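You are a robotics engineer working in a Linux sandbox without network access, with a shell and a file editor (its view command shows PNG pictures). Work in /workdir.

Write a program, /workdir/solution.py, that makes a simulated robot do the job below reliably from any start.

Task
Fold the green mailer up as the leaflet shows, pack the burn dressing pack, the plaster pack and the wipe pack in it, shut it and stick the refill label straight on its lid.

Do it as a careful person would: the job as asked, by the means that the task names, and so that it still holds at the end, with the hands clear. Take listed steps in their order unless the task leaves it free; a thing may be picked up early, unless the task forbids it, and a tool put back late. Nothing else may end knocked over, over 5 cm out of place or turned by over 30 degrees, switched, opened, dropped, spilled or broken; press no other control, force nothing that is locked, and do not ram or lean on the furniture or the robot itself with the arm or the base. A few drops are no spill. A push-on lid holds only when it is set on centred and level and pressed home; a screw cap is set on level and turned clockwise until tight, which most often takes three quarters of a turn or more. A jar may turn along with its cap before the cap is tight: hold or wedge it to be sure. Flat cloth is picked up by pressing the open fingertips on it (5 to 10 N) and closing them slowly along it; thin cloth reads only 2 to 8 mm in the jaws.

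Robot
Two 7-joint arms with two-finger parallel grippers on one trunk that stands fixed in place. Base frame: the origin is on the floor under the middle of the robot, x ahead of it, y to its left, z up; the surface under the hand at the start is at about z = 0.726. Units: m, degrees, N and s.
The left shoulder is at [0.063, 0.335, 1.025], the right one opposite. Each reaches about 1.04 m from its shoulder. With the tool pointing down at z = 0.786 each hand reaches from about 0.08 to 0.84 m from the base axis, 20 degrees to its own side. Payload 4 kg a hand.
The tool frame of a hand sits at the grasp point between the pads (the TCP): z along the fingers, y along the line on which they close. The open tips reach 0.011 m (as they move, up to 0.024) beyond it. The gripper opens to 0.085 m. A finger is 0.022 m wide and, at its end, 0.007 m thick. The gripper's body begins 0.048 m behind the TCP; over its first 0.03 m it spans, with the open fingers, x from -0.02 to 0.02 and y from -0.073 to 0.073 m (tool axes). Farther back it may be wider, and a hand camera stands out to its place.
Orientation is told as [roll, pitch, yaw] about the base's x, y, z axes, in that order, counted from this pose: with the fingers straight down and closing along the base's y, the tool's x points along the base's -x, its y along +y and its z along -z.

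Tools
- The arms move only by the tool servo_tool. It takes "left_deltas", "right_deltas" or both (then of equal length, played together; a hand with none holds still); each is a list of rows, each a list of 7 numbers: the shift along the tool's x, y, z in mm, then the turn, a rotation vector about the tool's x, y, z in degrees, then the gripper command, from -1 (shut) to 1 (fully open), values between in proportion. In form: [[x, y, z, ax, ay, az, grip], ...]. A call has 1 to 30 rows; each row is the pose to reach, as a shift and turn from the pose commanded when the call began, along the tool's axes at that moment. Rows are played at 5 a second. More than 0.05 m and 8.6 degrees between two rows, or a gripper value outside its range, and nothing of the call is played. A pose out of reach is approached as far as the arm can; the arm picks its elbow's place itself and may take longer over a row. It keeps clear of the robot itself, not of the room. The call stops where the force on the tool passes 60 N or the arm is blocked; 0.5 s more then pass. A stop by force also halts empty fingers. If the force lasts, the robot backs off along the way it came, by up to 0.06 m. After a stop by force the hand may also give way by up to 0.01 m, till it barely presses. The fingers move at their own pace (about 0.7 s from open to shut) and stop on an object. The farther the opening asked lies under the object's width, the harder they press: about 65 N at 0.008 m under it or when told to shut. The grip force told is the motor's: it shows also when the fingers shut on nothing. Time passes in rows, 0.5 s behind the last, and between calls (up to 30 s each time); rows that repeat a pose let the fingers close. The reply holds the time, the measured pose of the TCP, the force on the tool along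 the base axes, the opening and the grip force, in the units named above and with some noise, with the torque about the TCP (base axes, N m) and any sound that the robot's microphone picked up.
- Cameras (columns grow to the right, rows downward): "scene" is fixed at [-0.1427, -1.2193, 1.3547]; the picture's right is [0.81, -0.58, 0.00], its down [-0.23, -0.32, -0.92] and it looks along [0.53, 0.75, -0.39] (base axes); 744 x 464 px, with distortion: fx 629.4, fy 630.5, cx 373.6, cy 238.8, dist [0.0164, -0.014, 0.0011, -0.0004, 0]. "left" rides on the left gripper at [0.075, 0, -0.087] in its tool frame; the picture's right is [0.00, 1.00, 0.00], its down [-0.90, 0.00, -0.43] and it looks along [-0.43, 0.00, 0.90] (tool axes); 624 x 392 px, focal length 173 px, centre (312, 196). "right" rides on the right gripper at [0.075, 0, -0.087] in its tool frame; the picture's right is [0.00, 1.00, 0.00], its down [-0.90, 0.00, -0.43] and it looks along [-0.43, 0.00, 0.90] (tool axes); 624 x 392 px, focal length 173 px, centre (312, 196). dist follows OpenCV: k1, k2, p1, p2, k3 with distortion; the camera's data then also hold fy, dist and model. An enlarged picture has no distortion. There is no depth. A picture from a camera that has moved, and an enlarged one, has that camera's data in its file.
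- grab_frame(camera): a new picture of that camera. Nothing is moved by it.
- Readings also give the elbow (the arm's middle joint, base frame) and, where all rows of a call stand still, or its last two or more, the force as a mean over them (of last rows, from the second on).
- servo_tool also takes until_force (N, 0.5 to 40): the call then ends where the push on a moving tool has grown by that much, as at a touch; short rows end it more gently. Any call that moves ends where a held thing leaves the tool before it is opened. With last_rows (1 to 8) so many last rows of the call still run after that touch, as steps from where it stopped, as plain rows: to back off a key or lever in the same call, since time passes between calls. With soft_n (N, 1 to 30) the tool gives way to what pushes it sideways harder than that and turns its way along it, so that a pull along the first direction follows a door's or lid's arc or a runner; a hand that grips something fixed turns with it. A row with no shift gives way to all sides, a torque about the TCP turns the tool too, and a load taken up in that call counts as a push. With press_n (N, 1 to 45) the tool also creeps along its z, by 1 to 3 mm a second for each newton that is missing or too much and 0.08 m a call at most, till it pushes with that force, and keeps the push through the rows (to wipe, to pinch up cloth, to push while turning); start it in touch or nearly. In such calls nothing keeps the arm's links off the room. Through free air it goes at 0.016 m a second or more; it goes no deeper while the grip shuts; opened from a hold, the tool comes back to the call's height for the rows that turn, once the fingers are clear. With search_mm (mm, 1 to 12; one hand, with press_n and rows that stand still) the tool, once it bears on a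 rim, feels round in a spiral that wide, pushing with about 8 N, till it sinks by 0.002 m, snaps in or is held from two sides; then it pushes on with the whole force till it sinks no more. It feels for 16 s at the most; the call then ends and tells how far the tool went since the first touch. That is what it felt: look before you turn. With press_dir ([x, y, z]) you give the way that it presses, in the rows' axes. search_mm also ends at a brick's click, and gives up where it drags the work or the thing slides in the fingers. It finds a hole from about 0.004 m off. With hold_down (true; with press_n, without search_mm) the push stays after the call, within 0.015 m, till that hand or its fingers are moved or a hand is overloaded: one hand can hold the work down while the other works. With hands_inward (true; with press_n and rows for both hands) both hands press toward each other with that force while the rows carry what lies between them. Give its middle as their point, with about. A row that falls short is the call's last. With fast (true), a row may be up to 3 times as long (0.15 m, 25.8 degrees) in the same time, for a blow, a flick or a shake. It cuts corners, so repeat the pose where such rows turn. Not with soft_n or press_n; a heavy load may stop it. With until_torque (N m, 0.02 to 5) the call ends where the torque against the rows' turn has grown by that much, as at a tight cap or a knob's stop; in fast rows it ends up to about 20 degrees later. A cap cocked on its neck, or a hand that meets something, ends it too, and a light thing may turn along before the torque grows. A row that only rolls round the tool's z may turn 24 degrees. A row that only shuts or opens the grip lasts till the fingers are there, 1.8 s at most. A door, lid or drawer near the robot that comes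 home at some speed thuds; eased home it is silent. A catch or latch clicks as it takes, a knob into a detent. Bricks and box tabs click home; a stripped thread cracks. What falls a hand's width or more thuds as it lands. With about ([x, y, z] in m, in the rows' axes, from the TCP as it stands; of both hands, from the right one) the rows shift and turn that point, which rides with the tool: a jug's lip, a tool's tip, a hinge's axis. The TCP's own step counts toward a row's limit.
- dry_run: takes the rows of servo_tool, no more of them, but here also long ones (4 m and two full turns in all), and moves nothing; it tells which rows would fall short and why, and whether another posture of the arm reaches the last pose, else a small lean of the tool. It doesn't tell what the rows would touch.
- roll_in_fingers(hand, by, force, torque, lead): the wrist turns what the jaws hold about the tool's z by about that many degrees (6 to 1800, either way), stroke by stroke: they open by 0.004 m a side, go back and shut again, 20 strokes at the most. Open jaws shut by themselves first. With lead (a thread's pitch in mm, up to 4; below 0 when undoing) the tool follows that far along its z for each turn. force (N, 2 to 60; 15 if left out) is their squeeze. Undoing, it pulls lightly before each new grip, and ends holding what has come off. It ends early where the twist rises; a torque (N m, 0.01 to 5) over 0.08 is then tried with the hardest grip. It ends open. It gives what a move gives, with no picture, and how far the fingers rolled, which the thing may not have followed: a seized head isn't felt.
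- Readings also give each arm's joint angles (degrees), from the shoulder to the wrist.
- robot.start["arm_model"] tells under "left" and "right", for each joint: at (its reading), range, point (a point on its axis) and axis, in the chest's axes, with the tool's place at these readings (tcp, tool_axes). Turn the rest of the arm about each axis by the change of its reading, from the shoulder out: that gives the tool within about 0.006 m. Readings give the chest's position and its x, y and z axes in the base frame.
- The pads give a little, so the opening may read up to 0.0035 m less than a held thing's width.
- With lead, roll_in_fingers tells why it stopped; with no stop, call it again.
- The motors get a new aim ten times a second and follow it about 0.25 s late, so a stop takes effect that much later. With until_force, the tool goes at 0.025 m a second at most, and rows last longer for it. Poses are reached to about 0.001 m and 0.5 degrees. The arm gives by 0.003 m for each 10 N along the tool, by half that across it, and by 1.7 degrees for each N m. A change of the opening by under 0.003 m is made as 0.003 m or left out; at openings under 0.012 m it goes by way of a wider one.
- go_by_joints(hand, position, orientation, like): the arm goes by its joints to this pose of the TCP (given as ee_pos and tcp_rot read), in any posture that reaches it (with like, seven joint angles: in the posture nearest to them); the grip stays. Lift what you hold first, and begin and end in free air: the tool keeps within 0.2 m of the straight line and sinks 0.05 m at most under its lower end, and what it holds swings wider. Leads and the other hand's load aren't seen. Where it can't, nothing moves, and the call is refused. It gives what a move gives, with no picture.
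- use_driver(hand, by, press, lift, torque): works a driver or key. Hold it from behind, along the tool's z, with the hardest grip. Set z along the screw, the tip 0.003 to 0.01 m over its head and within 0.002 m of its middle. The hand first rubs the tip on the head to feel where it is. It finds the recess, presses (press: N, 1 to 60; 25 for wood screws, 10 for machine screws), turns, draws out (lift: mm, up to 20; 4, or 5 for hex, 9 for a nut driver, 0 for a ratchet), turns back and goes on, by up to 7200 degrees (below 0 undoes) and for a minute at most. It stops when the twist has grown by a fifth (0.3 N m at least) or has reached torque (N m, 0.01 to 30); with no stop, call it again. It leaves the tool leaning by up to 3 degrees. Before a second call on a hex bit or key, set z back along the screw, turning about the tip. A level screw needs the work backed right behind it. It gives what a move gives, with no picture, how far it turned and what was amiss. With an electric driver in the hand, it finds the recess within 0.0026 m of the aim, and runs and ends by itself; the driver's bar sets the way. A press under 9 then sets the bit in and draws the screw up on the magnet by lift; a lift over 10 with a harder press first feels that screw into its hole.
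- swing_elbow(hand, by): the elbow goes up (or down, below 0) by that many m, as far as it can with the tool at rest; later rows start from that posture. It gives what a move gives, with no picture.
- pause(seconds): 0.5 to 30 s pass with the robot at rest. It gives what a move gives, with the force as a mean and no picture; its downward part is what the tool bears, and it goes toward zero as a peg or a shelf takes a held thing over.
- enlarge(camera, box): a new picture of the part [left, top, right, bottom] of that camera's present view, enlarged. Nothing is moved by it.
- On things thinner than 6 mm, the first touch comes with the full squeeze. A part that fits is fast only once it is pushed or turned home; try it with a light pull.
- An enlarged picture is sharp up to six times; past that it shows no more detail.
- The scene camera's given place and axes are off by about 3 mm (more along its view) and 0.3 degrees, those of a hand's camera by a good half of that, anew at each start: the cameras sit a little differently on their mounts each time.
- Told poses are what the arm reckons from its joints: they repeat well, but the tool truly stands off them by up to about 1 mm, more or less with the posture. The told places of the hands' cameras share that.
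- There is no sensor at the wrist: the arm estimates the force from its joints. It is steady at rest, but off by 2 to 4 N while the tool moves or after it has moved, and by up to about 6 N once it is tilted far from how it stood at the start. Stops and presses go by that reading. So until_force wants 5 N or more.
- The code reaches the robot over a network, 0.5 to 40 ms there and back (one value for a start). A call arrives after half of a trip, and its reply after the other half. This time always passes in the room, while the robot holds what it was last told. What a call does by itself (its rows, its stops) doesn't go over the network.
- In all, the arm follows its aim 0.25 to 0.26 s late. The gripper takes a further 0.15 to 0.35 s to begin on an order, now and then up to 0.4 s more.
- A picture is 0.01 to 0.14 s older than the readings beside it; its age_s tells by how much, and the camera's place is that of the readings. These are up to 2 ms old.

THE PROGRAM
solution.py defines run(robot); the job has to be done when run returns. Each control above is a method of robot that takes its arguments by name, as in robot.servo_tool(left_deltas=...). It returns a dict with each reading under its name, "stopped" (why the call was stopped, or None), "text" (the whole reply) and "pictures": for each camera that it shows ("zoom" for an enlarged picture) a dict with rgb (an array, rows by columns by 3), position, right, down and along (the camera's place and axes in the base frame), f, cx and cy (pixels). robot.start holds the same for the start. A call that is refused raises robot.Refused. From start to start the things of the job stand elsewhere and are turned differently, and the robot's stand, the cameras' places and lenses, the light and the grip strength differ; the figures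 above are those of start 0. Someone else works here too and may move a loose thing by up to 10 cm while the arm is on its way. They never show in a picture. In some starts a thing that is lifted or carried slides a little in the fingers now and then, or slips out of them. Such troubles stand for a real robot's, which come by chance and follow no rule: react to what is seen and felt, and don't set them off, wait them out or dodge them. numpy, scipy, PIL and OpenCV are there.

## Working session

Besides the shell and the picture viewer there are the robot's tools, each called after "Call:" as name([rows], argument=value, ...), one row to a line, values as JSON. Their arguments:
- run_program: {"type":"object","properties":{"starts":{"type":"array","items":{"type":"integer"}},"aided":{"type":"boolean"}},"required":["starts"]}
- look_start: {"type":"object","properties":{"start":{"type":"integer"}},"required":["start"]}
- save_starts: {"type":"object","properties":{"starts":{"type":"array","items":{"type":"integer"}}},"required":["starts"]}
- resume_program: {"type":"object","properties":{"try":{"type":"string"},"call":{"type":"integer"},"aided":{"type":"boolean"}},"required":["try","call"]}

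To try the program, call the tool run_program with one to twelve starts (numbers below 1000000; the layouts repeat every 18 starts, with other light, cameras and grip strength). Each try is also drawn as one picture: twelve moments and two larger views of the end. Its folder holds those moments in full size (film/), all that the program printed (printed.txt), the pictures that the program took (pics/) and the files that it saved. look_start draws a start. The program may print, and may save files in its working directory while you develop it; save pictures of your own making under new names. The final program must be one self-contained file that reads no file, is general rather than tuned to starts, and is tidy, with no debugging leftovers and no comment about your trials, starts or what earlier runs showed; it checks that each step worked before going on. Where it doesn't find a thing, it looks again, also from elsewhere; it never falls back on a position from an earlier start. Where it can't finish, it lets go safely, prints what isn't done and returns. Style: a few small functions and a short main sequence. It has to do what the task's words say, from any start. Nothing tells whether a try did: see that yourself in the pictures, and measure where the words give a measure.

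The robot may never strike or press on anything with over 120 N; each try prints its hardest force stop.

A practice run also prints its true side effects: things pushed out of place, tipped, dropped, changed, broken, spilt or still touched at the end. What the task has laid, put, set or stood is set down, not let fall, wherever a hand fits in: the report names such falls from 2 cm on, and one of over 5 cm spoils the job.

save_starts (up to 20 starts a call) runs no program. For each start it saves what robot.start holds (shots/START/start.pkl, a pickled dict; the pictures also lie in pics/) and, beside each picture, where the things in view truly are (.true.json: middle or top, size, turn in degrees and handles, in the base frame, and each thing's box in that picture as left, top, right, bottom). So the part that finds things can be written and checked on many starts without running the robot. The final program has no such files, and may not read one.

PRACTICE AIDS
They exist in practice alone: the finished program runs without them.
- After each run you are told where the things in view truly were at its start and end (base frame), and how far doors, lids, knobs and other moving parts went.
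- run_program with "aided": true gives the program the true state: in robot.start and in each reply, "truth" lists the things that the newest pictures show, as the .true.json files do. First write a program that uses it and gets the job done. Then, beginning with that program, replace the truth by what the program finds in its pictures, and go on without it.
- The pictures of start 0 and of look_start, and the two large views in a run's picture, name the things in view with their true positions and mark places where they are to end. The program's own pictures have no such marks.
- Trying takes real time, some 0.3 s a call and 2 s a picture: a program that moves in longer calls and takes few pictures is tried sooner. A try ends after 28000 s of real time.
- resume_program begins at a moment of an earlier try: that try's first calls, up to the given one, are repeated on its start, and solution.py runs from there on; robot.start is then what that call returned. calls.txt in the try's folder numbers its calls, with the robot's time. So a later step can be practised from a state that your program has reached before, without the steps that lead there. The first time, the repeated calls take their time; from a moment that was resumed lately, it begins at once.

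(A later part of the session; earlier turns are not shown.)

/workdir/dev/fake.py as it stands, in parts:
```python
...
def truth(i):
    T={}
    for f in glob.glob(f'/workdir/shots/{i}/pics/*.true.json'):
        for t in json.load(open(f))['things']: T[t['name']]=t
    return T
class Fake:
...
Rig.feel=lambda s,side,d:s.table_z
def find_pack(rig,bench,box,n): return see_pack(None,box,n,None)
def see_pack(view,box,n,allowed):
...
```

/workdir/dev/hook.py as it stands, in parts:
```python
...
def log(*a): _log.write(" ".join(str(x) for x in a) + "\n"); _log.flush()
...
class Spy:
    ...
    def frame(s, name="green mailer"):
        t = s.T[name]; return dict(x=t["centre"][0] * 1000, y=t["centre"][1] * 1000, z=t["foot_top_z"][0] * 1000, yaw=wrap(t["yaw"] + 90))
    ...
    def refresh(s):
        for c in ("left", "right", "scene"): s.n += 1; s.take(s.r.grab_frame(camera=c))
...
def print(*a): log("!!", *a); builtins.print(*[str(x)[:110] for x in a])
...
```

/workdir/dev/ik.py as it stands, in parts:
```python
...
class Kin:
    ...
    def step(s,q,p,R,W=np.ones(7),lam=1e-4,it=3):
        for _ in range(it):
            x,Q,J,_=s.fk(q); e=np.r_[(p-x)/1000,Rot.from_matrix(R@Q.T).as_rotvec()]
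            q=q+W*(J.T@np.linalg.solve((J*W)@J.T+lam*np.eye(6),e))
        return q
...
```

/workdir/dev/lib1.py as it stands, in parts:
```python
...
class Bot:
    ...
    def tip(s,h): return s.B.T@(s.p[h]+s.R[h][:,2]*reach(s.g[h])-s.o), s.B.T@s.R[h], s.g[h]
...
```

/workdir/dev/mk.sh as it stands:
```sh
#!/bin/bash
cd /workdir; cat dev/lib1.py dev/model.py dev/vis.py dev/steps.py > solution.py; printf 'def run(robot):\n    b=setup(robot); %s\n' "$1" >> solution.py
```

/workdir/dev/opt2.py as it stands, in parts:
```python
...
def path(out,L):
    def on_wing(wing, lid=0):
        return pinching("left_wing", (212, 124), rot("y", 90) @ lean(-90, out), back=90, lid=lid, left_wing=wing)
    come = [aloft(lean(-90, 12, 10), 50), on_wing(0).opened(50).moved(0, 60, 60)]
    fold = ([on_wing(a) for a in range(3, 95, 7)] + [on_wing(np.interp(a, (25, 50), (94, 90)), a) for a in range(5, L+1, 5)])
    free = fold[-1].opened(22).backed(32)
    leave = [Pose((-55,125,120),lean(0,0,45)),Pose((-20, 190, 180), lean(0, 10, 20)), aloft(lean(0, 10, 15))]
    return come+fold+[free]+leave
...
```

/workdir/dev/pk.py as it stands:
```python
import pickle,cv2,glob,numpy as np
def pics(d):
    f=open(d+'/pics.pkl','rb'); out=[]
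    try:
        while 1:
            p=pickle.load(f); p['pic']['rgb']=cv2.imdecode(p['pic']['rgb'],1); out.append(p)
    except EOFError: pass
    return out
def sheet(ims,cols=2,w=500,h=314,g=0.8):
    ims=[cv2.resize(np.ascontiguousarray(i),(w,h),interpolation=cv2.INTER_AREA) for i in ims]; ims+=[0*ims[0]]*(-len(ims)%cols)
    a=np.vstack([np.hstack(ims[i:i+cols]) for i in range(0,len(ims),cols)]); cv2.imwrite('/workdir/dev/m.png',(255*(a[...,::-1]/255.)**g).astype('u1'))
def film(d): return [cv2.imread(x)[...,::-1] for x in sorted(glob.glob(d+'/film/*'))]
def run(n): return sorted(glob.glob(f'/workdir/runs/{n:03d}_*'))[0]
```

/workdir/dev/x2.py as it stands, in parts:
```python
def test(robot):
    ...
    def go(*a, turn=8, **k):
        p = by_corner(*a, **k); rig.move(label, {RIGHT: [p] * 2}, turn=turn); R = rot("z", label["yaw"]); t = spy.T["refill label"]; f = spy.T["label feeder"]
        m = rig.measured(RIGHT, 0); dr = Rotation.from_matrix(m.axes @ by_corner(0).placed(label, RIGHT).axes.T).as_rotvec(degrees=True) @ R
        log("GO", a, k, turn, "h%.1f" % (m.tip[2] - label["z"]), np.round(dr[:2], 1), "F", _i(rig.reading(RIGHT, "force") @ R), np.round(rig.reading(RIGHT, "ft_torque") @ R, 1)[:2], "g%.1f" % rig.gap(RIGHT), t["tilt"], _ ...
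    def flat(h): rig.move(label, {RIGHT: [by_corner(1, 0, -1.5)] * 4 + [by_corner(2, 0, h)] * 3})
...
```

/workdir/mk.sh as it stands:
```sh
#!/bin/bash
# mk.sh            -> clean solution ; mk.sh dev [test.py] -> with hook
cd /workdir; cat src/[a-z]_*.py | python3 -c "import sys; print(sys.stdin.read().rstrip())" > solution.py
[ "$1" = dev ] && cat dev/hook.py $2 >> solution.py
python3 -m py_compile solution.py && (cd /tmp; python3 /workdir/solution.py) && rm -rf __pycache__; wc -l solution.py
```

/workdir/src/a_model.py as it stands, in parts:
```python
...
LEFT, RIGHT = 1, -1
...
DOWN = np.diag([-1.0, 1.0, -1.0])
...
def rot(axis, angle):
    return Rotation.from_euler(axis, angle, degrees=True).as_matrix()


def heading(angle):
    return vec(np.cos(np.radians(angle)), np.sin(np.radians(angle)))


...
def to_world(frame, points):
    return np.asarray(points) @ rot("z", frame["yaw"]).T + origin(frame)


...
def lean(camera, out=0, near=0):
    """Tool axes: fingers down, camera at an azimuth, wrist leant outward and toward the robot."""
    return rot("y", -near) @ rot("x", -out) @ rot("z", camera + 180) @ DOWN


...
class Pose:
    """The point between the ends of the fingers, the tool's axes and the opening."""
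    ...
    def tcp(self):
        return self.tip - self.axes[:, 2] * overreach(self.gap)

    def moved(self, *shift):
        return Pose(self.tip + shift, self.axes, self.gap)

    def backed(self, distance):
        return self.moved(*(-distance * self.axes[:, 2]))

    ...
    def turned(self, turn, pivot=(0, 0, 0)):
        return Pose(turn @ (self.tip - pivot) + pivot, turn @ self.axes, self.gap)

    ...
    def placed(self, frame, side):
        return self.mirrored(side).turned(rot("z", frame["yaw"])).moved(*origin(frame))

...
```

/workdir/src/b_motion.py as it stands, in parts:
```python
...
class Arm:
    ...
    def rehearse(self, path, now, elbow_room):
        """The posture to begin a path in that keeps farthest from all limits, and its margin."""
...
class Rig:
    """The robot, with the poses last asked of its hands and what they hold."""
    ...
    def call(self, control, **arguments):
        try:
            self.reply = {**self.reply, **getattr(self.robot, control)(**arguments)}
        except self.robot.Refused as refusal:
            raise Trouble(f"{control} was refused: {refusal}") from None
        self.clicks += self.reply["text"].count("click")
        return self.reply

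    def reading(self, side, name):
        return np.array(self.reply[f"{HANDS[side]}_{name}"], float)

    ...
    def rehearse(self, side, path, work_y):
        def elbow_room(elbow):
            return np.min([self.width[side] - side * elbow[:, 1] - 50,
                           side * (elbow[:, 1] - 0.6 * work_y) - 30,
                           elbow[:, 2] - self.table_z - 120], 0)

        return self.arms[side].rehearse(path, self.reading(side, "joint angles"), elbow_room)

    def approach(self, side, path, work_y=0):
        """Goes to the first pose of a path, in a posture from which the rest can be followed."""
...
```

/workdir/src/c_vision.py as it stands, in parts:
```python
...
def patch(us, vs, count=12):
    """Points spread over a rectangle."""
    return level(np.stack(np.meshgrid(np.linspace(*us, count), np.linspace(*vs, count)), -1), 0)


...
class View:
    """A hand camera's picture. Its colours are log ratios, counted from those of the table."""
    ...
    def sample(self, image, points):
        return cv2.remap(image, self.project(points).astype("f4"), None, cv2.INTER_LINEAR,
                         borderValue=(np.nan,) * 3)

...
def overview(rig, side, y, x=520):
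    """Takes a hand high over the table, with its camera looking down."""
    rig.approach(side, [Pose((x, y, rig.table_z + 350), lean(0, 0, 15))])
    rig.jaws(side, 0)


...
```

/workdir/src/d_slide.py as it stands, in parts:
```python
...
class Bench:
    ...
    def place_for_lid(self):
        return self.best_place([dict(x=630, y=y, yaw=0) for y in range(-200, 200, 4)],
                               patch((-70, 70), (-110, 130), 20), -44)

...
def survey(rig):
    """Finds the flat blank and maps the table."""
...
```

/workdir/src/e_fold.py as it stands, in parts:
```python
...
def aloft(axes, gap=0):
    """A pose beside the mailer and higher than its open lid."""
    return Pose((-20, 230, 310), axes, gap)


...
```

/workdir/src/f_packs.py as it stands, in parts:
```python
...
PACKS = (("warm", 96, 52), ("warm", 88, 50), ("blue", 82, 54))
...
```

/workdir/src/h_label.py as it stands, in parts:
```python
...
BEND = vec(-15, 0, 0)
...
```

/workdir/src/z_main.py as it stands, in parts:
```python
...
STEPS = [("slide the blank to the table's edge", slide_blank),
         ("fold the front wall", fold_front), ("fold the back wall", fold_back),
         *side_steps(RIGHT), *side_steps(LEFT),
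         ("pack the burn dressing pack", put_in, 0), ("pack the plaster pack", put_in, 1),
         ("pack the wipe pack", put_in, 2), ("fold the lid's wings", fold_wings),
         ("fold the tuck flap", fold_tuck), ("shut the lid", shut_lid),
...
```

Call:
run_program(starts=[2,20], aided=true)

```text
start 2: the program ran to its end; ended at 151 s after 116 calls; force stops 0; side effects: refill plasters broken; refill wipes broken; picture: runs/067_start2/film.png
truly, at the start (base frame, m): green mailer middle [0.595, -0.08, 0.726], turned -104.0 degrees; burn dressing pack middle [0.626, -0.524, 0.737], turned -140.0 degrees; green mailer inside top [0.599, -0.081, 0.728], turned -104.0 degrees; plaster pack middle [0.573, -0.46, 0.737], turned -142.0 degrees; wipe pack middle [0.681, -0.589, 0.737], turned -138.0 degrees; refill label middle [0.69, 0.258, 0.8], turned -111.0 degrees; refill tray middle [0.626, -0.524, 0.732], turned -140.0 degrees; green mailer front wall middle [0.502, -0.056, 0.726], turned to 0.0 degrees (shut 90.0, open 0.0); green mailer left front ear middle [0.533, 0.062, 0.726], turned to -0.0 degrees (shut 90.0, open 0.0); green mailer right inner wall middle [0.544, -0.281, 0.726], turned to 0.0 degrees (shut 90.0, open 0.0); green mailer right front ear middle [0.473, -0.175, 0.726], turned to -0.0 degrees (shut 90.0, open 0.0); green mailer right wall top middle [0.553, -0.245, 0.726], turned to 0.0 degrees (shut 90.0, open 0.0); green mailer left outer wall middle [0.627, 0.049, 0.726], turned to 0.0 degrees (shut 90.0, open 0.0); green mailer left wall top middle [0.637, 0.086, 0.726], turned to 0.0 degrees (shut 90.0, open 0.0); green mailer right outer wall middle [0.562, -0.209, 0.726], turned to 0.0 degrees (shut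 90.0, open 0.0); green mailer right back ear middle [0.657, -0.222, 0.726], turned to 0.0 degrees (shut 90.0, open 0.0)
truly, at the end (base frame, m): green mailer middle [0.595, -0.08, 0.726], turned -104.0 degrees; burn dressing pack middle [0.627, -0.524, 0.737], turned -140.0 degrees; green mailer inside top [0.599, -0.081, 0.728], turned -104.0 degrees; plaster pack middle [0.573, -0.459, 0.737], turned -142.0 degrees; wipe pack middle [0.681, -0.589, 0.737], turned -138.0 degrees; refill label middle [0.69, 0.258, 0.8], turned -111.0 degrees; refill tray middle [0.626, -0.524, 0.732], turned -140.0 degrees; green mailer right inner wall middle [0.544, -0.281, 0.726], turned to 0.0 degrees (shut 90.0, open 0.0); green mailer right lid wing middle [0.752, -0.236, 0.726], turned to 0.0 degrees (shut 90.0, open 0.0); green mailer right wall top middle [0.553, -0.245, 0.726], turned to 0.0 degrees (shut 90.0, open 0.0); green mailer right back ear middle [0.657, -0.222, 0.726], turned to 0.0 degrees (shut 90.0, open 0.0); label feeder middle [0.724, 0.245, 0.762], turned -111.0 degrees; green mailer right outer wall middle [0.562, -0.209, 0.726], turned to 0.0 degrees (shut 90.0, open 0.0); green mailer left inner wall middle [0.646, 0.122, 0.726], turned to 0.0 degrees (shut 90.0, open 0.0); green mailer left front ear middle [0.533, 0.062, 0.726], turned to -0.0 degrees (shut 90.0, open 0.0); green mailer left wall top middle [0.637, 0.086, 0.726], turned to 0.0 degrees (shut 90.0, open 0.0)
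truly, parts that move: green mailer front wall turns from 90 (shut) to 0 (open) degrees: 0 at the start, 0 to 0 on the way, 0 at the end; green mailer left front ear turns from 90 (shut) to 0 (open) degrees: -0 at the start, -0 to -0 on the way, -0 at the end; green mailer right inner wall turns from 90 (shut) to 0 (open) degrees: 0 at the start, 0 to 0 on the way, 0 at the end; green mailer right front ear turns from 90 (shut) to 0 (open) degrees: -0 at the start, -0 to -0 on the way, -0 at the end; green mailer right wall top turns from 90 (shut) to 0 (open) degrees: 0 at the start, 0 to 0 on the way, 0 at the end; green mailer left outer wall turns from 90 (shut) to 0 (open) degrees: 0 at the start, 0 to 0 on the way, 0 at the end; green mailer left wall top turns from 90 (shut) to 0 (open) degrees: 0 at the start, 0 to 0 on the way, 0 at the end; green mailer right outer wall turns from 90 (shut) to 0 (open) degrees: 0 at the start, 0 to 0 on the way, 0 at the end

start 20: the program ran to its end; ended at 200 s after 164 calls; force stops 0; side effects: none; picture: runs/067_start20/film.png
truly, at the start (base frame, m): green mailer middle [0.595, -0.08, 0.726], turned -104.0 degrees; burn dressing pack middle [0.626, -0.524, 0.737], turned -140.0 degrees; green mailer inside top [0.599, -0.081, 0.728], turned -104.0 degrees; plaster pack middle [0.573, -0.46, 0.737], turned -142.0 degrees; wipe pack middle [0.681, -0.589, 0.737], turned -138.0 degrees; refill label middle [0.69, 0.258, 0.8], turned -111.0 degrees; green mailer front wall middle [0.502, -0.056, 0.726], turned to 0.0 degrees (shut 90.0, open 0.0); green mailer left front ear middle [0.533, 0.062, 0.726], turned to -0.0 degrees (shut 90.0, open 0.0); green mailer right inner wall middle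 [0.544, -0.281, 0.726], turned to 0.0 degrees (shut 90.0, open 0.0); refill tray middle [0.626, -0.524, 0.732], turned -140.0 degrees; green mailer right front ear middle [0.473, -0.175, 0.726], turned to -0.0 degrees (shut 90.0, open 0.0); green mailer right wall top middle [0.553, -0.245, 0.726], turned to 0.0 degrees (shut 90.0, open 0.0); green mailer right outer wall middle [0.562, -0.209, 0.726], turned to 0.0 degrees (shut 90.0, open 0.0); green mailer left outer wall middle [0.627, 0.049, 0.726], turned to 0.0 degrees (shut 90.0, open 0.0); green mailer right back ear middle [0.657, -0.222, 0.726], turned to 0.0 degrees (shut 90.0, open 0.0); green mailer left wall top middle [0.637, 0.086, 0.726], turned to 0.0 degrees (shut 90.0, open 0.0)
truly, at the end (base frame, m): green mailer middle [0.595, -0.08, 0.726], turned -104.0 degrees; burn dressing pack middle [0.627, -0.523, 0.737], turned -140.0 degrees; green mailer inside top [0.599, -0.081, 0.728], turned -104.0 degrees; plaster pack middle [0.573, -0.46, 0.737], turned -142.0 degrees; wipe pack middle [0.681, -0.589, 0.737], turned -138.0 degrees; refill label middle [0.69, 0.258, 0.8], turned -111.0 degrees; refill tray middle [0.626, -0.524, 0.732], turned -140.0 degrees; green mailer right inner wall middle [0.544, -0.281, 0.726], turned to 0.0 degrees (shut 90.0, open 0.0); green mailer right lid wing middle [0.752, -0.236, 0.726], turned to 0.0 degrees (shut 90.0, open 0.0); green mailer right wall top middle [0.553, -0.245, 0.726], turned to 0.0 degrees (shut 90.0, open 0.0); green mailer right back ear middle [0.657, -0.222, 0.726], turned to 0.0 degrees (shut 90.0, open 0.0); label feeder middle [0.724, 0.245, 0.762], turned -111.0 degrees; green mailer right outer wall middle [0.562, -0.209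, 0.726], turned to 0.0 degrees (shut 90.0, open 0.0); green mailer left inner wall middle [0.646, 0.122, 0.726], turned to 0.0 degrees (shut 90.0, open 0.0); green mailer left front ear middle [0.533, 0.062, 0.726], turned to -0.0 degrees (shut 90.0, open 0.0); green mailer left wall top middle [0.637, 0.086, 0.726], turned to 0.0 degrees (shut 90.0, open 0.0)
truly, parts that move: green mailer front wall turns from 90 (shut) to 0 (open) degrees: 0 at the start, 0 to 0 on the way, 0 at the end; green mailer left front ear turns from 90 (shut) to 0 (open) degrees: -0 at the start, -0 to -0 on the way, -0 at the end; green mailer right inner wall turns from 90 (shut) to 0 (open) degrees: 0 at the start, 0 to 0 on the way, 0 at the end; green mailer right front ear turns from 90 (shut) to 0 (open) degrees: -0 at the start, -0 to -0 on the way, -0 at the end; green mailer right wall top turns from 90 (shut) to 0 (open) degrees: 0 at the start, 0 to 0 on the way, 0 at the end; green mailer right outer wall turns from 90 (shut) to 0 (open) degrees: 0 at the start, 0 to 0 on the way, 0 at the end; green mailer left outer wall turns from 90 (shut) to 0 (open) degrees: 0 at the start, 0 to 0 on the way, 0 at the end; green mailer right back ear turns from 90 (shut) to 0 (open) degrees: 0 at the start, 0 to 0 on the way, 0 at the end
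```

```bash
cd /workdir && grep -h "^==\|CMD\|^T\|Error\|overview/jaws" runs/067_*/log.txt
```

```text
5 overview/jaws:336 t10 L[-169,381,337]F[0,1,-2]g0.0/68 box[595,-80,-14,0] 
== burn dressing pack [0.096, 0.052, 0.016] 4.5
   CMD -0.6 1.20:-0.1=3.6 2.20:-0.1=3.8 3.20:-0.1=3.5 4.20:-0.1=3.7 
   CMD -1.2 1.20:-0.3=5.9 2.20:-0.3=5.9 3.20:-0.3=5.3 4.20:-0.3=5.6 
   CMD -1.8 1.20:-0.3=7.6 2.20:-0.3=7.8 3.20:-0.3=8.0 4.20:-0.3=7.3 
   CMD -2.4 1.20:-1.2=30.5 2.20:-3.2=27.9 3.20:-2.5=1.2 4.30:-2.5=1.1 
   CMD -3.0 1.20:-2.5=5.0 2.20:-2.5=4.8 3.30:-2.5=4.6 4.30:-2.5=4.7 
   CMD -3.6 1.20:-2.5=6.3 2.20:-2.5=6.6 3.30:-2.5=7.2 4.30:-2.5=6.9 
   CMD -4.2 1.30:-2.5=7.7 2.30:-2.5=8.2 3.30:-2.5=8.4 4.30:-2.5=7.6 
   CMD -4.8 1.30:-2.7=13.2 2.30:-2.7=12.6 3.30:-2.7=13.2 4.30:-2.7=12.8 
== plaster pack [0.088, 0.05, 0.016] 4.5
   CMD -0.6 1.10:-0.1=2.0 2.20:-0.1=1.8 3.20:-0.1=1.0 4.20:-0.1=1.4 
   CMD -1.2 1.20:-0.5=4.8 2.20:-0.5=4.5 3.20:-0.5=5.1 4.20:-0.5=4.6 
   CMD -1.8 1.20:-0.5=7.0 2.20:-0.5=6.9 3.20:-0.5=6.4 4.20:-0.5=6.7 
   CMD -2.4 1.00:-1.2=29.0 2.00:-4.9=0.0 3.00:-3.1=0.5 4.00:-3.1=0.0 CRACK
== wipe pack [0.082, 0.054, 0.016] 4.5
   CMD -0.6 0.90:-0.1=1.2 1.90:-0.1=2.2 2.90:-0.1=1.6 3.90:-0.1=1.2 
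   CMD -1.2 1.20:-0.3=4.6 2.20:-0.3=5.5 3.30:-0.3=4.6 4.30:-0.3=4.9 
   CMD -1.8 1.20:-0.3=7.1 2.20:-0.3=6.9 3.30:-0.3=7.3 4.30:-0.3=7.5 
   CMD -2.4 1.90:-2.3=0.2 2.90:-2.3=0.1 3.90:-2.3=0.1 4.90:-2.3=0.1 CRACK
5 overview/jaws:336 t9 L[-169,380,337]F[-1,0,-1]g0.0/21 box[595,-80,-14,0] 
== burn dressing pack [0.096, 0.052, 0.016] 4.5
   CMD -0.6 1.20:-0.5=1.1 2.20:-0.5=1.5 3.30:-0.5=1.6 4.30:-0.5=0.7 
   CMD -1.2 1.30:-0.5=2.5 2.30:-0.5=1.9 3.30:-0.5=2.2 4.30:-0.5=2.2 
   CMD -1.8 1.30:-0.5=2.5 2.30:-0.5=2.6 3.30:-0.5=2.9 4.30:-0.5=2.6 
   CMD -2.4 1.20:-0.8=4.7 2.20:-0.8=4.0 3.20:-0.8=4.7 4.20:-0.8=4.1 
   CMD -3.0 1.20:-0.8=5.1 2.20:-0.8=5.4 3.20:-0.8=4.6 4.30:-0.8=4.9 
   CMD -3.6 1.20:-0.8=7.9 2.20:-0.8=7.6 3.20:-0.8=7.1 4.30:-0.8=7.5 
   CMD -4.2 1.20:-1.2=8.0 2.20:-1.2=7.7 3.30:-1.2=7.0 4.30:-1.2=7.8 
   CMD -4.8 1.20:-1.2=10.0 2.20:-1.2=9.6 3.30:-1.2=9.9 4.30:-1.2=9.6 
== plaster pack [0.088, 0.05, 0.016] 4.5
   CMD -0.6 0.90:-0.1=0.7 1.90:-0.1=0.6 2.90:-0.1=0.9 4.00:-0.1=1.1 
   CMD -1.2 1.10:-0.4=1.3 2.10:-0.4=2.0 3.20:-0.4=1.9 4.20:-0.4=1.5 
   CMD -1.8 1.10:-0.4=2.3 2.20:-0.4=2.4 3.20:-0.4=1.8 4.20:-0.4=2.8 
   CMD -2.4 1.10:-0.7=3.7 2.20:-0.7=4.2 3.20:-0.7=4.3 4.20:-0.7=4.0 
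   CMD -3.0 1.20:-0.7=5.0 2.20:-0.7=4.9 3.20:-0.7=4.7 4.20:-0.7=5.1 
   CMD -3.6 0.90:-0.7=5.1 1.90:-0.7=5.0 2.90:-0.7=4.8 3.90:-0.7=5.0 
   CMD -4.2 0.90:-1.3=7.5 1.90:-1.3=7.1 2.90:-1.3=6.9 4.00:-1.3=6.9 
   CMD -4.8 1.10:-1.3=7.7 2.10:-1.3=7.6 3.20:-1.3=7.7 4.20:-1.3=8.0 
== wipe pack [0.082, 0.054, 0.016] 4.5
   CMD -0.6 1.20:-0.1=0.9 2.20:-0.1=0.9 3.30:-0.1=1.0 4.30:-0.1=0.7 
   CMD -1.2 1.20:-0.4=1.9 2.30:-0.4=1.3 3.30:-0.4=2.1 4.30:-0.4=1.4 
   CMD -1.8 0.90:-0.4=1.5 2.00:-0.4=2.3 3.00:-0.4=2.6 4.00:-0.4=2.0 
   CMD -2.4 1.50:-0.7=4.3 2.50:-0.7=4.1 3.50:-0.7=4.9 4.50:-0.7=3.9 
   CMD -3.0 1.20:-0.7=5.0 2.20:-0.7=5.0 3.20:-0.7=4.7 4.20:-0.7=5.3 
   CMD -3.6 0.70:-0.7=4.6 1.70:-0.7=4.6 2.70:-0.7=4.1 3.80:-0.7=4.5 
   CMD -4.2 1.10:-1.3=6.8 2.10:-1.3=6.8 3.20:-1.3=6.5 4.20:-1.3=6.5 
   CMD -4.8 1.20:-1.3=8.0 2.30:-1.3=7.3 3.30:-1.3=7.5 4.30:-1.3=7.7 
```

```bash
cd /workdir; grep -n -B7 -A6 "REFUSED" runs/064_start2/log.txt | cut -c1-230 | head -40; grep -n -B8 -A3 "REFUSED" runs/064_start5/log.txt | cut -c1-230 | head -50; grep -l REFUSED runs/*/log.txt
```

```text
177-199 put_in/centre_box:965 t513 L[-5,109,34]F[-2,5,-1]g56.8/1 R[-4,-110,35]F[0,-5,1]g56.3/1 box[627,-43,0,0] 
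178-200 put_in/centre_box:966 t516 L[-15,228,309]F[1,2,-1]g0.0/65 R[-16,-230,310]F[1,-1,1]g0.0/68 box[625,-43,0,0] 
179-  LOOK err [3.1, -1.3, 0.1, -0.1]  1s
180-205 overview/approach:361 t522 R[-105,-356,350]F[1,2,1]g0.0/68 q[18,10,35,90,-10,68,18] box[625,-43,0,0] 
181-206 overview/jaws:336 t523 R[-105,-356,350]F[1,2,1]g0.0/67 box[625,-43,0,0] 
182-211 overview/approach:361 t526 R[-26,-238,350]F[0,1,2]g0.0/67 q[26,21,31,75,-12,72,4] box[625,-43,0,0] 
183-212 overview/jaws:336 t528 R[-24,-237,350]F[-1,0,1]g0.0/68 box[625,-43,0,0] 
184:219 put_in/approach:361 REFUSED it found no way there; nothing moved
185-!! Trying to pack the burn dressing pack: go_by_joints was refused: it found no way there; nothing moved.
186-  LOOK err [5.0, 0.5, 0.1, 1.0] front=90/90 back=90/89 left_front_ear=90/90 left_back_ear=90/90 left_outer=90/90 left_top=90/81 left_inner=90/98 right_front_ear=90/90 right_back_ear=90/90 right_outer=90/90 right_top=90/84 righ
187-== pack the burn dressing pack after call 223
188-224 overview/approach:361 t531 R[-105,-357,350]F[0,1,0]g0.0/68 q[18,10,36,89,-11,68,19] box[625,-43,0,0] 
189-225 overview/jaws:336 t532 R[-105,-357,350]F[0,0,0]g0.0/68 box[625,-43,0,0] 
190-230 overview/approach:361 t535 R[-25,-238,350]F[0,-1,1]g0.0/68 q[26,21,31,75,-12,72,4] box[625,-43,0,0] 
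331-416 centre_box/approach:361 t906 L[-22,231,311]F[1,0,0]g0.0/74 q[27,25,34,82,-39,61,-78] box[696,-49,8,0] 
332-417 lay_label/centre_box:962 t909 L[-11,131,35]F[-2,-2,-1]g56.0/0 R[-12,-128,36]F[2,1,1]g56.4/0 box[696,-49,8,0] 
333-418 lay_label/centre_box:963 t910 L[-11,110,36]F[1,5,1]g56.0/0 R[-12,-110,36]F[0,-5,2]g56.4/0 box[697,-48,8,0]  dressing[698,-32,736,-166,0] plaster[697,-31,752,-165,0] wipe[696,-30,768,-166,0]
334-419 lay_label/centre_box:965 t912 L[-11,110,35]F[3,4,0]g56.0/1 R[-12,-110,35]F[0,-6,2]g56.8/1 box[635,-44,0,0]  dressing[638,-28,736,-173,0] plaster[637,-27,752,-173,0] wipe[636,-27,768,-173,0]
335-420 lay_label/centre_box:966 t915 L[-24,230,311]F[1,0,0]g0.0/76 R[-24,-230,311]F[-1,0,1]g0.0/74 box[634,-44,0,0] lid=24 dressing[637,-28,736,-173,0] plaster[636,-27,752,-173,0] wipe[635,-27,768,-173,0]
336-  LOOK err [0.6, -1.0, 0.8, 0.3]  1s
337-425 overview/approach:361 t921 L[-114,374,351]F[1,0,-1]g0.0/76 q[19,8,23,90,-5,67,5] box[634,-44,0,0] 
338-426 overview/jaws:336 t922 L[-114,374,351]F[1,0,-1]g0.0/76 box[634,-44,0,0] 
339:430 lay_label/approach:361 REFUSED it found no way there; nothing moved
340-!! Trying to lay the label on the lid: go_by_joints was refused: it found no way there; nothing moved.
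341-  LOOK err [-2.3, -0.2, 0.8, 1.0] front=90/90 back=90/90 lid=28/24 tuck=88/62 left_front_ear=90/90 left_back_ear=90/90 left_outer=90/90 left_top=90/84 left_inner=90/95 left_wing=90/84 right_front_ear=90/90 right_back_ear=90/90
342-== lay the label on the lid after call 434
343-435 overview/approach:361 t924 L[-114,374,351]F[1,0,-1]g0.0/76 q[19,8,23,90,-5,67,5] box[634,-44,0,0] 
344-436 overview/jaws:336 t925 L[-114,374,351]F[1,0,-1]g0.0/76 box[634,-44,0,0] 
345:440 lay_label/approach:361 REFUSED it found no way there; nothing moved
346-!! Trying to lay the label on the lid: go_by_joints was refused: it found no way there; nothing moved.
347-  LOOK err [-1.8, 1.8, 0.8, 1.1] front=90/90 back=90/90 lid=26/24 tuck=58/62 left_front_ear=90/90 left_back_ear=90/90 left_outer=90/90 left_top=90/84 left_inner=90/95 left_wing=90/84 right_front_ear=90/90 right_back_ear=90/90 
348-== lay the label on the lid after call 444
349-445 overview/approach:361 t928 L[-114,374,351]F[1,0,-1]g0.0/76 q[19,8,23,90,-5,67,5] box[634,-44,0,0] 
350-446 overview/jaws:336 t929 L[-114,374,351]F[1,0,-1]g0.0/76 box[634,-44,0,0] 
351:450 lay_label/approach:361 REFUSED it found no way there; nothing moved
352-!! Trying to lay the label on the lid: go_by_joints was refused: it found no way there; nothing moved.
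353-  LOOK err [-2.0, 1.7, 0.8, 1.0] front=90/90 back=90/90 lid=26/24 tuck=58/62 left_front_ear=90/90 left_back_ear=90/90 left_outer=90/90 left_top=90/84 left_inner=90/95 left_wing=90/84 right_front_ear=90/90 right_back_ear=90/90 
354-== lay the label on the lid after call 454
355-455 overview/approach:361 t931 L[-114,374,351]F[1,0,-1]g0.0/76 q[19,8,23,90,-5,67,5] box[634,-44,0,0] 
356-456 overview/jaws:336 t932 L[-114,374,351]F[1,0,-1]g0.0/76 box[634,-44,0,0] 
357:460 lay_label/approach:361 REFUSED it found no way there; nothing moved
358-!! Trying to lay the label on the lid: go_by_joints was refused: it found no way there; nothing moved.
359-  LOOK err [-1.8, 1.7, 0.8, 1.0] front=90/90 back=90/90 lid=26/24 tuck=58/62 left_front_ear=90/90 left_back_ear=90/90 left_outer=90/90 left_top=90/84 left_inner=90/95 left_wing=90/84 right_front_ear=90/90 right_back_ear=90/90 
360-== lay the label on the lid after call 464
361-465 overview/approach:361 t934 L[-114,374,351]F[1,0,-1]g0.0/76 q[19,8,23,90,-5,67,5] box[634,-44,0,0] 
362-466 overview/jaws:336 t935 L[-114,374,351]F[1,0,-1]g0.0/75 box[634,-44,0,0] 
363:470 lay_label/approach:361 REFUSED it found no way there; nothing moved
364-!! Trying to lay the label on the lid: go_by_joints was refused: it found no way there; nothing moved.
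365-!! Stopped, as a step keeps failing. Not done: lay the label on the lid, press the label on
runs/047_start12/log.txt
runs/061_start2/log.txt
runs/064_start2/log.txt
runs/064_start5/log.txt
runs/064_start7/log.txt
runs/065_start14/log.txt
```

```bash
cd /workdir && ./mk.sh && cat > dev/t5.py <<'E'
import sys; sys.path.insert(0,'/workdir/dev')
import fake as F
from fake import *
_a=F.Rig.approach
def ap(s,side,path,y=0):
    now=s.reading(side,'joint angles'); q,m=s.rehearse(side,path,y)
    if r.step[:6] in('put_in','lay_la') and side==RIGHT and len(path)>1: print(r.step,now.round(),'->',q.round(),round(m),path[0].tip.round())
    _a(s,side,path,y)
F.Rig.approach=ap
for i in (2,5):
    r=Fake(i); F.T=truth(i); rig=Rig(r); bench,box=survey(rig); F.box=box; box.update(bench.place_for_lid(),lid=28,tuck=55)
    for name,step,*a in STEPS[9:]:
        r.step=step.__name__
        if r.step=='put_in': overview(rig,RIGHT,-280,600)
        step(rig,bench,box,*a)
E
python3 dev/t5.py; python3 - <<'E'
import sys; sys.path.insert(0,'/workdir/dev')
from pk import *
P=[p for p in pics('/workdir/runs/064_start2') if 207<=p['n']<=216]
print([(p['n'],p['name']) for p in P]); sheet([p['pic']['rgb'] for p in P if p['n'] in (207,208,210,213,214,216)],3,420,264)
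E
```

```text
1292 solution.py
put_in [15. 20. 14. 75. -4. 71. -2.] -> [-63.  74. -90.  79.  65.  73.  24.] -4 [ 626. -524.  867.]
put_in [-33.  41. -82.  74.  51.  86. -40.] -> [-66.  65. -84.  97.  61.  60.  12.] 0 [ 573. -460.  867.]
put_in [-33.  41. -82.  74.  51.  86. -40.] -> [-56.  76. -87.  56.  62.  79.  43.] -15 [ 681. -589.  867.]
lay_label [ -38.   57. -102.   78. -117.  -89.  134.] -> [  8.  64. -52. 113.  12. -62. 127.] 22 [ 562.  211. 1002.]
put_in [-14.  23. -32.  75.  16.  71. -17.] -> [ -31.   68.  -80.   80.   86.   94. -116.] 14 [ 643. -429.  861.]
put_in [-33.  41. -82.  74.  51.  85. -41.] -> [ -19.   70.  -73.   58.   85.   93. -107.] 16 [ 721. -401.  861.]
put_in [-33.  41. -82.  74.  51.  85. -41.] -> [ -43.   67.  -86.   99.   86.   95. -122.] 11 [ 563. -458.  861.]
lay_label [ -38.   59. -103.   79. -115.  -90.  133.] -> [ 20.  73. -68. 135.  -2. -93. 150.] 10 [365. 213. 998.]
[(207, 'grab_frame'), (208, 'grab_frame'), (209, 'enlarge'), (210, 'grab_frame'), (213, 'grab_frame'), (214, 'grab_frame'), (215, 'enlarge'), (216, 'grab_frame')]
```

View /workdir/dev/m.png

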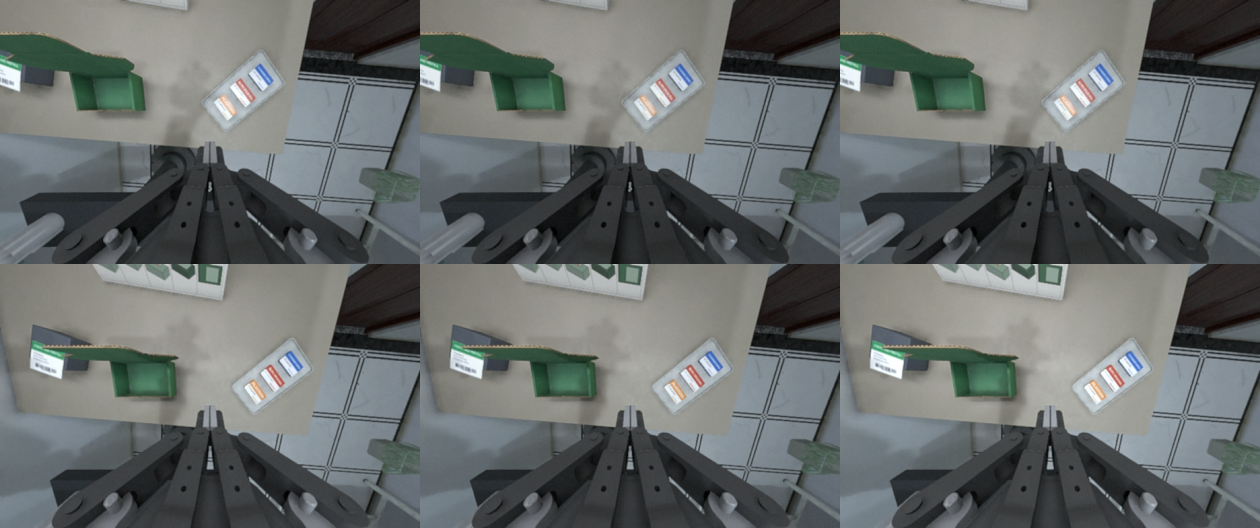

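```bash
cd /workdir && cat > dev/t6.py <<'E'
import sys; sys.path.insert(0,'/workdir/dev')
from fake import *
from pk import pics
for d in sorted(glob.glob('/workdir/runs/06[14]_*'))+['/workdir/runs/050_start3','/workdir/runs/047_start12']:
    P=[p for p in pics(d) if 'find_pack' in p['who'] and p['name']=='grab_frame']
    if not P: continue
    p=P[0]; T=p['T']; z=T['green mailer']['foot_top_z'][0]*1000; v=View(p['pic'],z); o=d[-12:]+str(np.exp(v.tint).round(2))
    for n,(c,l,w) in zip(('burn dressing pack','plaster pack','wipe pack'),PACKS):
        t=T[n]; f=dict(x=t['centre'][0]*1000,y=t['centre'][1]*1000,z=z+20,yaw=t['yaw']+90)
        s=to_world(f,patch((2,w/2-2),(-l/2+4,l/2-4),30)); s2=to_world(f,patch((-w/2+2,-3),(-l/2+4,l/2-4),30))
        o+=f"\n    {n[:4]} {np.nanmedian(v.sample(v.colours,s),(0,1)).round(2)} {np.nanmedian(v.sample(p['pic']['rgb'].astype('f4'),s),(0,1)).round()} sc {np.nanmean(v.sample(v.scores[c],s)):.2f} white {np.nanmedian(v.sample(v.colours,s2),(0,1)).round(2)}"
    print(o)
E
python3 dev/t6.py; cat > dev/x3.py <<'E'

def test(robot):
    rig = Rig(robot); spy.refresh()
    rig.table_z = z = spy.frame()["z"] - .5
    box = dict(x=634, y=-44, z=z, yaw=0); label = dict(x=471, y=314, z=z + 75, yaw=13)
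    slant = 45
    def by_corner(tilt, u=0, h=0, peel=0, gap=0):
        axes = rot("z", -slant) @ lean(-90, 0, 90)
        pose = Pose((-26 - 11 * heading(slant)[1], 32, 0), axes, gap).turned(rot("y", tilt), BEND)
        return pose.turned(rot("x", peel), (0, 32, 0)).moved(u, 0, h)
    def go(first, like=None):
        try:
            rig.call("go_by_joints", hand="right", position=(first.tcp() / 1000).tolist(), orientation=Rotation.from_matrix(first.axes @ DOWN).as_euler("xyz", degrees=True).tolist(), **({} if like is None else dict(like=like)))
            rig.aim[RIGHT] = first; return True
        except Trouble: return False
    def reset():
        go(aloft(lean(90, 22, 18)).placed(box, RIGHT), Q0)
    overview(rig, LEFT, 330); overview(rig, RIGHT, -250)
    first = by_corner(4, -50, 200).backed(60).placed(label, RIGHT); like = [20, 73, -68, 135, -2, -93, 150]
    for Q0 in ([-39, 54, -80, 63, -140, -73, 70], [27, 25, 34, 82, -39, 61, -78]):
      for name, f, l in (("same", first, like), ("no like", first, None), ("right 100", first.moved(0, -100, 0), like), ("ahead", first.moved(80, -100, 0), like), ("low", first.moved(0, 0, -80), like)):
        reset(); log("==", name, go(f, l))
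    reset(); rig.approach(LEFT, [Pose((600, 400, 1100), lean(0, 0, 15))]); log("== left away", go(first, like))
E
./mk.sh dev dev/x3.py; grep -n "^41[45] " runs/064_start5/log.txt | cut -c1-200; grep -B3 REFUSED runs/064_start7/log.txt | head -4 | cut -c1-200
```

```text
s/061_start0[  1.11   0.84 185.86]
    burn [ 0.29  0.19 -0.06] [219. 142. 143.] sc 0.52 white [-0.1   0.17  0.31]
    plas [0.11 0.   0.1 ] [245. 197. 166.] sc -0.01 white [-0.1   0.15  0.29]
    wipe [-0.5   0.41 -0.37] [ 77. 122. 162.] sc 0.78 white [-0.1   0.17  0.28]
s/061_start1[  1.02   0.92 163.01]
    burn [ 0.29  0.21 -0.18] [153. 111. 126.] sc 0.61 white [-0.06  0.12  0.23]
    plas [ 0.25 -0.   -0.05] [185. 137. 124.] sc 0.52 white [-0.07  0.11  0.23]
    wipe [-0.44  0.4  -0.42] [ 62. 102. 146.] sc 0.72 white [-0.08  0.12  0.15]
s/061_start2[  1.01   0.94 133.81]
    burn [0.34 0.04 0.13] [186. 128. 126.] sc 0.74 white [-0.03  0.07  0.61]
    plas [ 0.15 -0.06  0.41] [232. 197. 173.] sc 0.13 white [-0.05  0.06  0.58]
    wipe [-0.4   0.57 -0.14] [ 67. 103. 182.] sc 0.93 white [-0.07  0.12  0.53]
s/061_start7[  1.05   0.79 115.  ]
    burn [ 0.67 -0.25 -0.51] [127.  55.  30.] sc 0.91 white [-0.03  0.16  0.39]
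    plas [ 0.3  -0.46 -0.1 ] [159. 108.  50.] sc 0.63 white [-0.03  0.15  0.44]
    wipe [-0.36  0.72 -0.37] [ 46.  67. 120.] sc 0.98 white [-0.04  0.17  0.37]
/064_start14[  0.97   0.87 179.39]
    burn [ 0.49  0.12 -0.03] [232. 141. 140.] sc 0.87 white [0.03 0.13 0.36]
    plas [ 0.27 -0.13  0.07] [245. 189. 142.] sc 0.47 white [0.03 0.13 0.33]
    wipe [-0.61  0.62 -0.42] [ 54. 115. 203.] sc 0.95 white [0.01 0.14 0.33]
s/064_start2[  1.01   0.94 131.39]
    burn [0.35 0.04 0.13] [185. 126. 123.] sc 0.76 white [-0.04  0.07  0.63]
    plas [ 0.15 -0.06  0.43] [231. 196. 172.] sc 0.14 white [-0.05  0.07  0.59]
    wipe [-0.39  0.57 -0.12] [ 68. 104. 182.] sc 0.93 white [-0.07  0.12  0.55]
s/064_start4[  1.03   0.92 131.65]
    burn [0.29 0.2  0.14] [177. 126. 142.] sc 0.61 white [-0.1   0.13  0.51]
    plas [ 0.29 -0.09  0.08] [187. 130. 105.] sc 0.63 white [-0.1   0.12  0.45]
    wipe [-0.49  0.44 -0.13] [ 69. 114. 164.] sc 0.81 white [-0.12  0.13  0.51]
s/064_start5[  0.98   0.79 151.38]
    burn [0.26 0.1  0.11] [200. 157. 137.] sc 0.51 white [-0.05  0.17  0.43]
    plas [ 0.22 -0.15  0.08] [206. 164. 109.] sc 0.42 white [-0.05  0.17  0.39]
    wipe [-0.22  0.5  -0.02] [105. 138. 188.] sc 0.87 white [-0.05  0.19  0.43]
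s/064_start7[  1.05   0.79 100.92]
    burn [ 0.68 -0.25 -0.49] [112.  48.  26.] sc 0.92 white [-0.04  0.16  0.41]
    plas [ 0.3  -0.46 -0.1 ] [140.  95.  43.] sc 0.63 white [-0.03  0.16  0.45]
    wipe [-0.37  0.73 -0.37] [ 39.  59. 106.] sc 0.98 white [-0.04  0.17  0.37]
s/050_start3[  1.     0.79 134.05]
    burn [0.24 0.15 0.18] [192. 148. 136.] sc 0.47 white [-0.03  0.2   0.46]
    plas [ 0.28 -0.15  0.  ] [181. 131.  86.] sc 0.60 white [-0.04  0.19  0.36]
    wipe [-0.29  0.58 -0.24] [ 71.  97. 139.] sc 0.91 white [-0.05  0.21  0.44]
/047_start12[  1.07   0.85 140.3 ]
    burn [ 0.43  0.05 -0.31] [144.  83.  74.] sc 0.81 white [-0.05  0.14  0.28]
    plas [ 0.3  -0.26 -0.07] [187. 128.  84.] sc 0.66 white [-0.06  0.14  0.25]
    wipe [-0.16  0.35  0.07] [127. 141. 175.] sc 0.45 white [-0.07  0.15  0.22]
1397 solution.py
330:415 centre_box/approach:361 t901 R[-24,-229,310]F[-1,-1,-1]g0.0/68 q[-34,57,-82,56,-139,-79,78] box[696,-49,8,0] 
  LOOK err [3.2, -1.2, -0.1, -179.8] front=90/90 back=90/91 lid=20/21 tuck=78/23 left_front_ear=90/90 left_back_ear=90/90 left_outer=90/90 left_top=90/88 left_inner=90/91 left_wing=90/61 right_front_e
== fold the tuck flap after call 327
== shut the lid after call 327
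328 centre_box/approach:361 REFUSED it found no way there; nothing moved
```

Call:
run_program(starts=[5], aided=true)

```text
start 5: the program ran to its end; ended at 195 s after 30 calls; force stops 0; side effects: none; picture: runs/068_start5/film.png
truly, at the start (base frame, m): green mailer middle [0.598, 0.013, 0.727], turned -53.0 degrees; burn dressing pack middle [0.643, -0.429, 0.737], turned 110.0 degrees; green mailer inside top [0.601, 0.015, 0.728], turned -53.0 degrees; plaster pack middle [0.721, -0.401, 0.737], turned 108.0 degrees; wipe pack middle [0.563, -0.458, 0.737], turned 112.0 degrees; refill label middle [0.471, 0.314, 0.8], turned -77.0 degrees; green mailer left front ear middle [0.449, 0.054, 0.727], turned to -0.0 degrees (shut 90.0, open 0.0); green mailer left outer wall middle [0.518, 0.119, 0.727], turned to 0.0 degrees (shut 90.0, open 0.0); green mailer left wall top middle [0.496, 0.15, 0.727], turned to 0.0 degrees (shut 90.0, open 0.0); green mailer front wall middle [0.521, -0.045, 0.727], turned to 0.0 degrees (shut 90.0, open 0.0); green mailer left inner wall middle [0.473, 0.179, 0.727], turned to 0.0 degrees (shut 90.0, open 0.0); green mailer left back ear middle [0.6, 0.168, 0.727], turned to 0.0 degrees (shut 90.0, open 0.0); refill tray middle [0.643, -0.429, 0.732], turned 110.0 degrees; green mailer back wall middle [0.675, 0.07, 0.727], turned to -0.0 degrees (shut 90.0, open 0.0); green mailer right front ear middle [0.595, -0.142, 0.727], turned to -0.0 degrees (shut 90.0, open 0.0); label feeder middle [0.507, 0.322, 0.763], turned -77.0 degrees
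truly, at the end (base frame, m): green mailer middle [0.598, 0.013, 0.727], turned -53.0 degrees; burn dressing pack middle [0.643, -0.429, 0.737], turned 110.0 degrees; green mailer inside top [0.601, 0.015, 0.728], turned -53.0 degrees; plaster pack middle [0.721, -0.401, 0.737], turned 108.0 degrees; wipe pack middle [0.563, -0.458, 0.737], turned 112.0 degrees; refill label middle [0.471, 0.314, 0.8], turned -77.0 degrees; green mailer left inner wall middle [0.473, 0.179, 0.727], turned to 0.0 degrees (shut 90.0, open 0.0); green mailer left wall top middle [0.496, 0.15, 0.727], turned to 0.0 degrees (shut 90.0, open 0.0); label feeder middle [0.507, 0.322, 0.763], turned -77.0 degrees; green mailer left front ear middle [0.449, 0.054, 0.727], turned to -0.0 degrees (shut 90.0, open 0.0); green mailer left outer wall middle [0.518, 0.119, 0.727], turned to 0.0 degrees (shut 90.0, open 0.0); green mailer left back ear middle [0.6, 0.168, 0.727], turned to 0.0 degrees (shut 90.0, open 0.0); green mailer front wall middle [0.521, -0.045, 0.727], turned to 0.0 degrees (shut 90.0, open 0.0); green mailer left lid wing middle [0.683, 0.217, 0.727], turned to 0.0 degrees (shut 90.0, open 0.0); green mailer back wall middle [0.675, 0.07, 0.727], turned to -0.0 degrees (shut 90.0, open 0.0)
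truly, parts that move: green mailer left front ear turns from 90 (shut) to 0 (open) degrees: -0 at the start, -0 to -0 on the way, -0 at the end; green mailer left outer wall turns from 90 (shut) to 0 (open) degrees: 0 at the start, 0 to 0 on the way, 0 at the end; green mailer left wall top turns from 90 (shut) to 0 (open) degrees: 0 at the start, 0 to 0 on the way, 0 at the end; green mailer front wall turns from 90 (shut) to 0 (open) degrees: 0 at the start, 0 to 0 on the way, 0 at the end; green mailer left inner wall turns from 90 (shut) to 0 (open) degrees: 0 at the start, 0 to 0 on the way, 0 at the end; green mailer left back ear turns from 90 (shut) to 0 (open) degrees: 0 at the start, 0 to 0 on the way, 0 at the end; green mailer back wall turns from 90 (shut) to 0 (open) degrees: -0 at the start, -0 to -0 on the way, -0 at the end; green mailer right front ear turns from 90 (shut) to 0 (open) degrees: -0 at the start, -0 to -0 on the way, -0 at the end
```

```bash
cd /workdir && cut -c1-140 runs/068_start5/log.txt
```

```text
4 overview/approach:361 t8 L[129,300,349]F[2,1,0]g85.2/0 q[13,9,16,92,-3,65,3] box[598,13,37,0] 
5 overview/jaws:336 t10 L[131,298,336]F[2,1,0]g0.0/76 box[598,13,37,0] 
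6 overview/approach:361 t19 R[-221,-163,350]F[-1,-1,0]g85.2/0 q[-12,13,-30,89,11,66,-20] box[598,13,37,0] 
7 overview/jaws:336 t21 R[-218,-165,337]F[-1,-1,0]g0.0/72 box[598,13,37,0] 
8 reset/go:1387 t30 R[-160,-239,309]F[-1,0,0]g0.0/72 q[-49,52,-92,82,-136,-69,59] box[598,13,37,0] 
9 test/go:1387 t38 R[-66,300,279]F[-2,-3,1]g0.0/72 q[22,68,-64,135,-3,-92,143] box[598,13,37,0] 
== same True
10 reset/go:1387 t45 R[-160,-239,310]F[-2,0,1]g0.0/71 q[-48,52,-91,81,-136,-70,59] box[598,13,37,0] 
11 test/go:1387 t52 R[-66,300,279]F[-3,-4,3]g0.0/71 q[46,46,-24,136,-6,-88,104] box[598,13,37,0] 
== no like True
12 reset/go:1387 t60 R[-160,-239,310]F[0,-2,-2]g0.0/71 q[-48,52,-91,82,-136,-70,59] box[598,13,37,0] 
13 test/go:1387 REFUSED it found no way there; nothing moved
== right 100 False
14 reset/go:1387 t60 R[-160,-239,310]F[0,-2,-2]g0.0/71 q[-48,52,-91,82,-136,-70,59] box[598,13,37,0] 
15 test/go:1387 t69 R[-62,172,279]F[-4,-3,1]g0.0/71 q[-4,66,-62,140,12,-75,141] box[598,13,37,0] 
== ahead True
16 reset/go:1387 t77 R[-160,-239,310]F[0,0,1]g0.0/71 q[-49,52,-92,82,-136,-69,59] box[598,13,37,0] 
17 test/go:1387 t85 R[-66,300,198]F[-3,-3,1]g0.0/71 q[25,79,-54,133,9,-98,142] box[598,13,37,0] 
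== low True
18 reset/go:1387 t96 R[-160,-239,310]F[0,-2,-1]g0.0/71 q[7,23,24,84,-38,67,-60] box[598,13,37,0] 
19 test/go:1387 t107 R[-65,300,278]F[-3,-3,2]g0.0/71 q[22,68,-64,135,-4,-91,143] box[598,13,37,0] 
== same True
20 reset/go:1387 t118 R[-159,-239,309]F[1,0,1]g0.0/71 q[6,23,22,84,-38,67,-60] box[598,13,37,0] 
21 test/go:1387 t127 R[-66,300,279]F[-2,-4,2]g0.0/71 q[65,43,1,136,-6,-86,86] box[598,13,37,0] 
== no like True
22 reset/go:1387 t136 R[-160,-239,310]F[0,-1,1]g0.0/72 q[8,23,25,84,-39,68,-59] box[598,13,37,0] 
23 test/go:1387 REFUSED it found no way there; nothing moved
== right 100 False
24 reset/go:1387 t136 R[-160,-239,310]F[0,-1,1]g0.0/72 q[8,23,25,84,-39,68,-59] box[598,13,37,0] 
25 test/go:1387 t148 R[-62,172,278]F[-2,-2,1]g0.0/71 q[-3,66,-62,140,13,-76,141] box[598,13,37,0] 
== ahead True
26 reset/go:1387 t158 R[-160,-238,310]F[-1,0,0]g0.0/71 q[7,23,23,84,-38,67,-60] box[598,13,37,0] 
27 test/go:1387 t169 R[-66,299,199]F[-2,-2,0]g0.0/71 q[25,79,-54,133,9,-98,143] box[598,13,37,0] 
== low True
28 reset/go:1387 t182 R[-160,-239,310]F[1,0,2]g0.0/71 q[8,23,24,84,-38,67,-60] box[598,13,37,0] 
29 test/approach:361 t184 L[235,308,375]F[0,-1,0]g0.0/76 q[2,20,18,70,-10,76,15] box[598,13,37,0] 
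30 test/go:1387 t195 R[-66,300,279]F[-1,-3,0]g0.0/71 q[22,67,-64,135,-4,-92,143] box[598,13,37,0] 
== left away True
```

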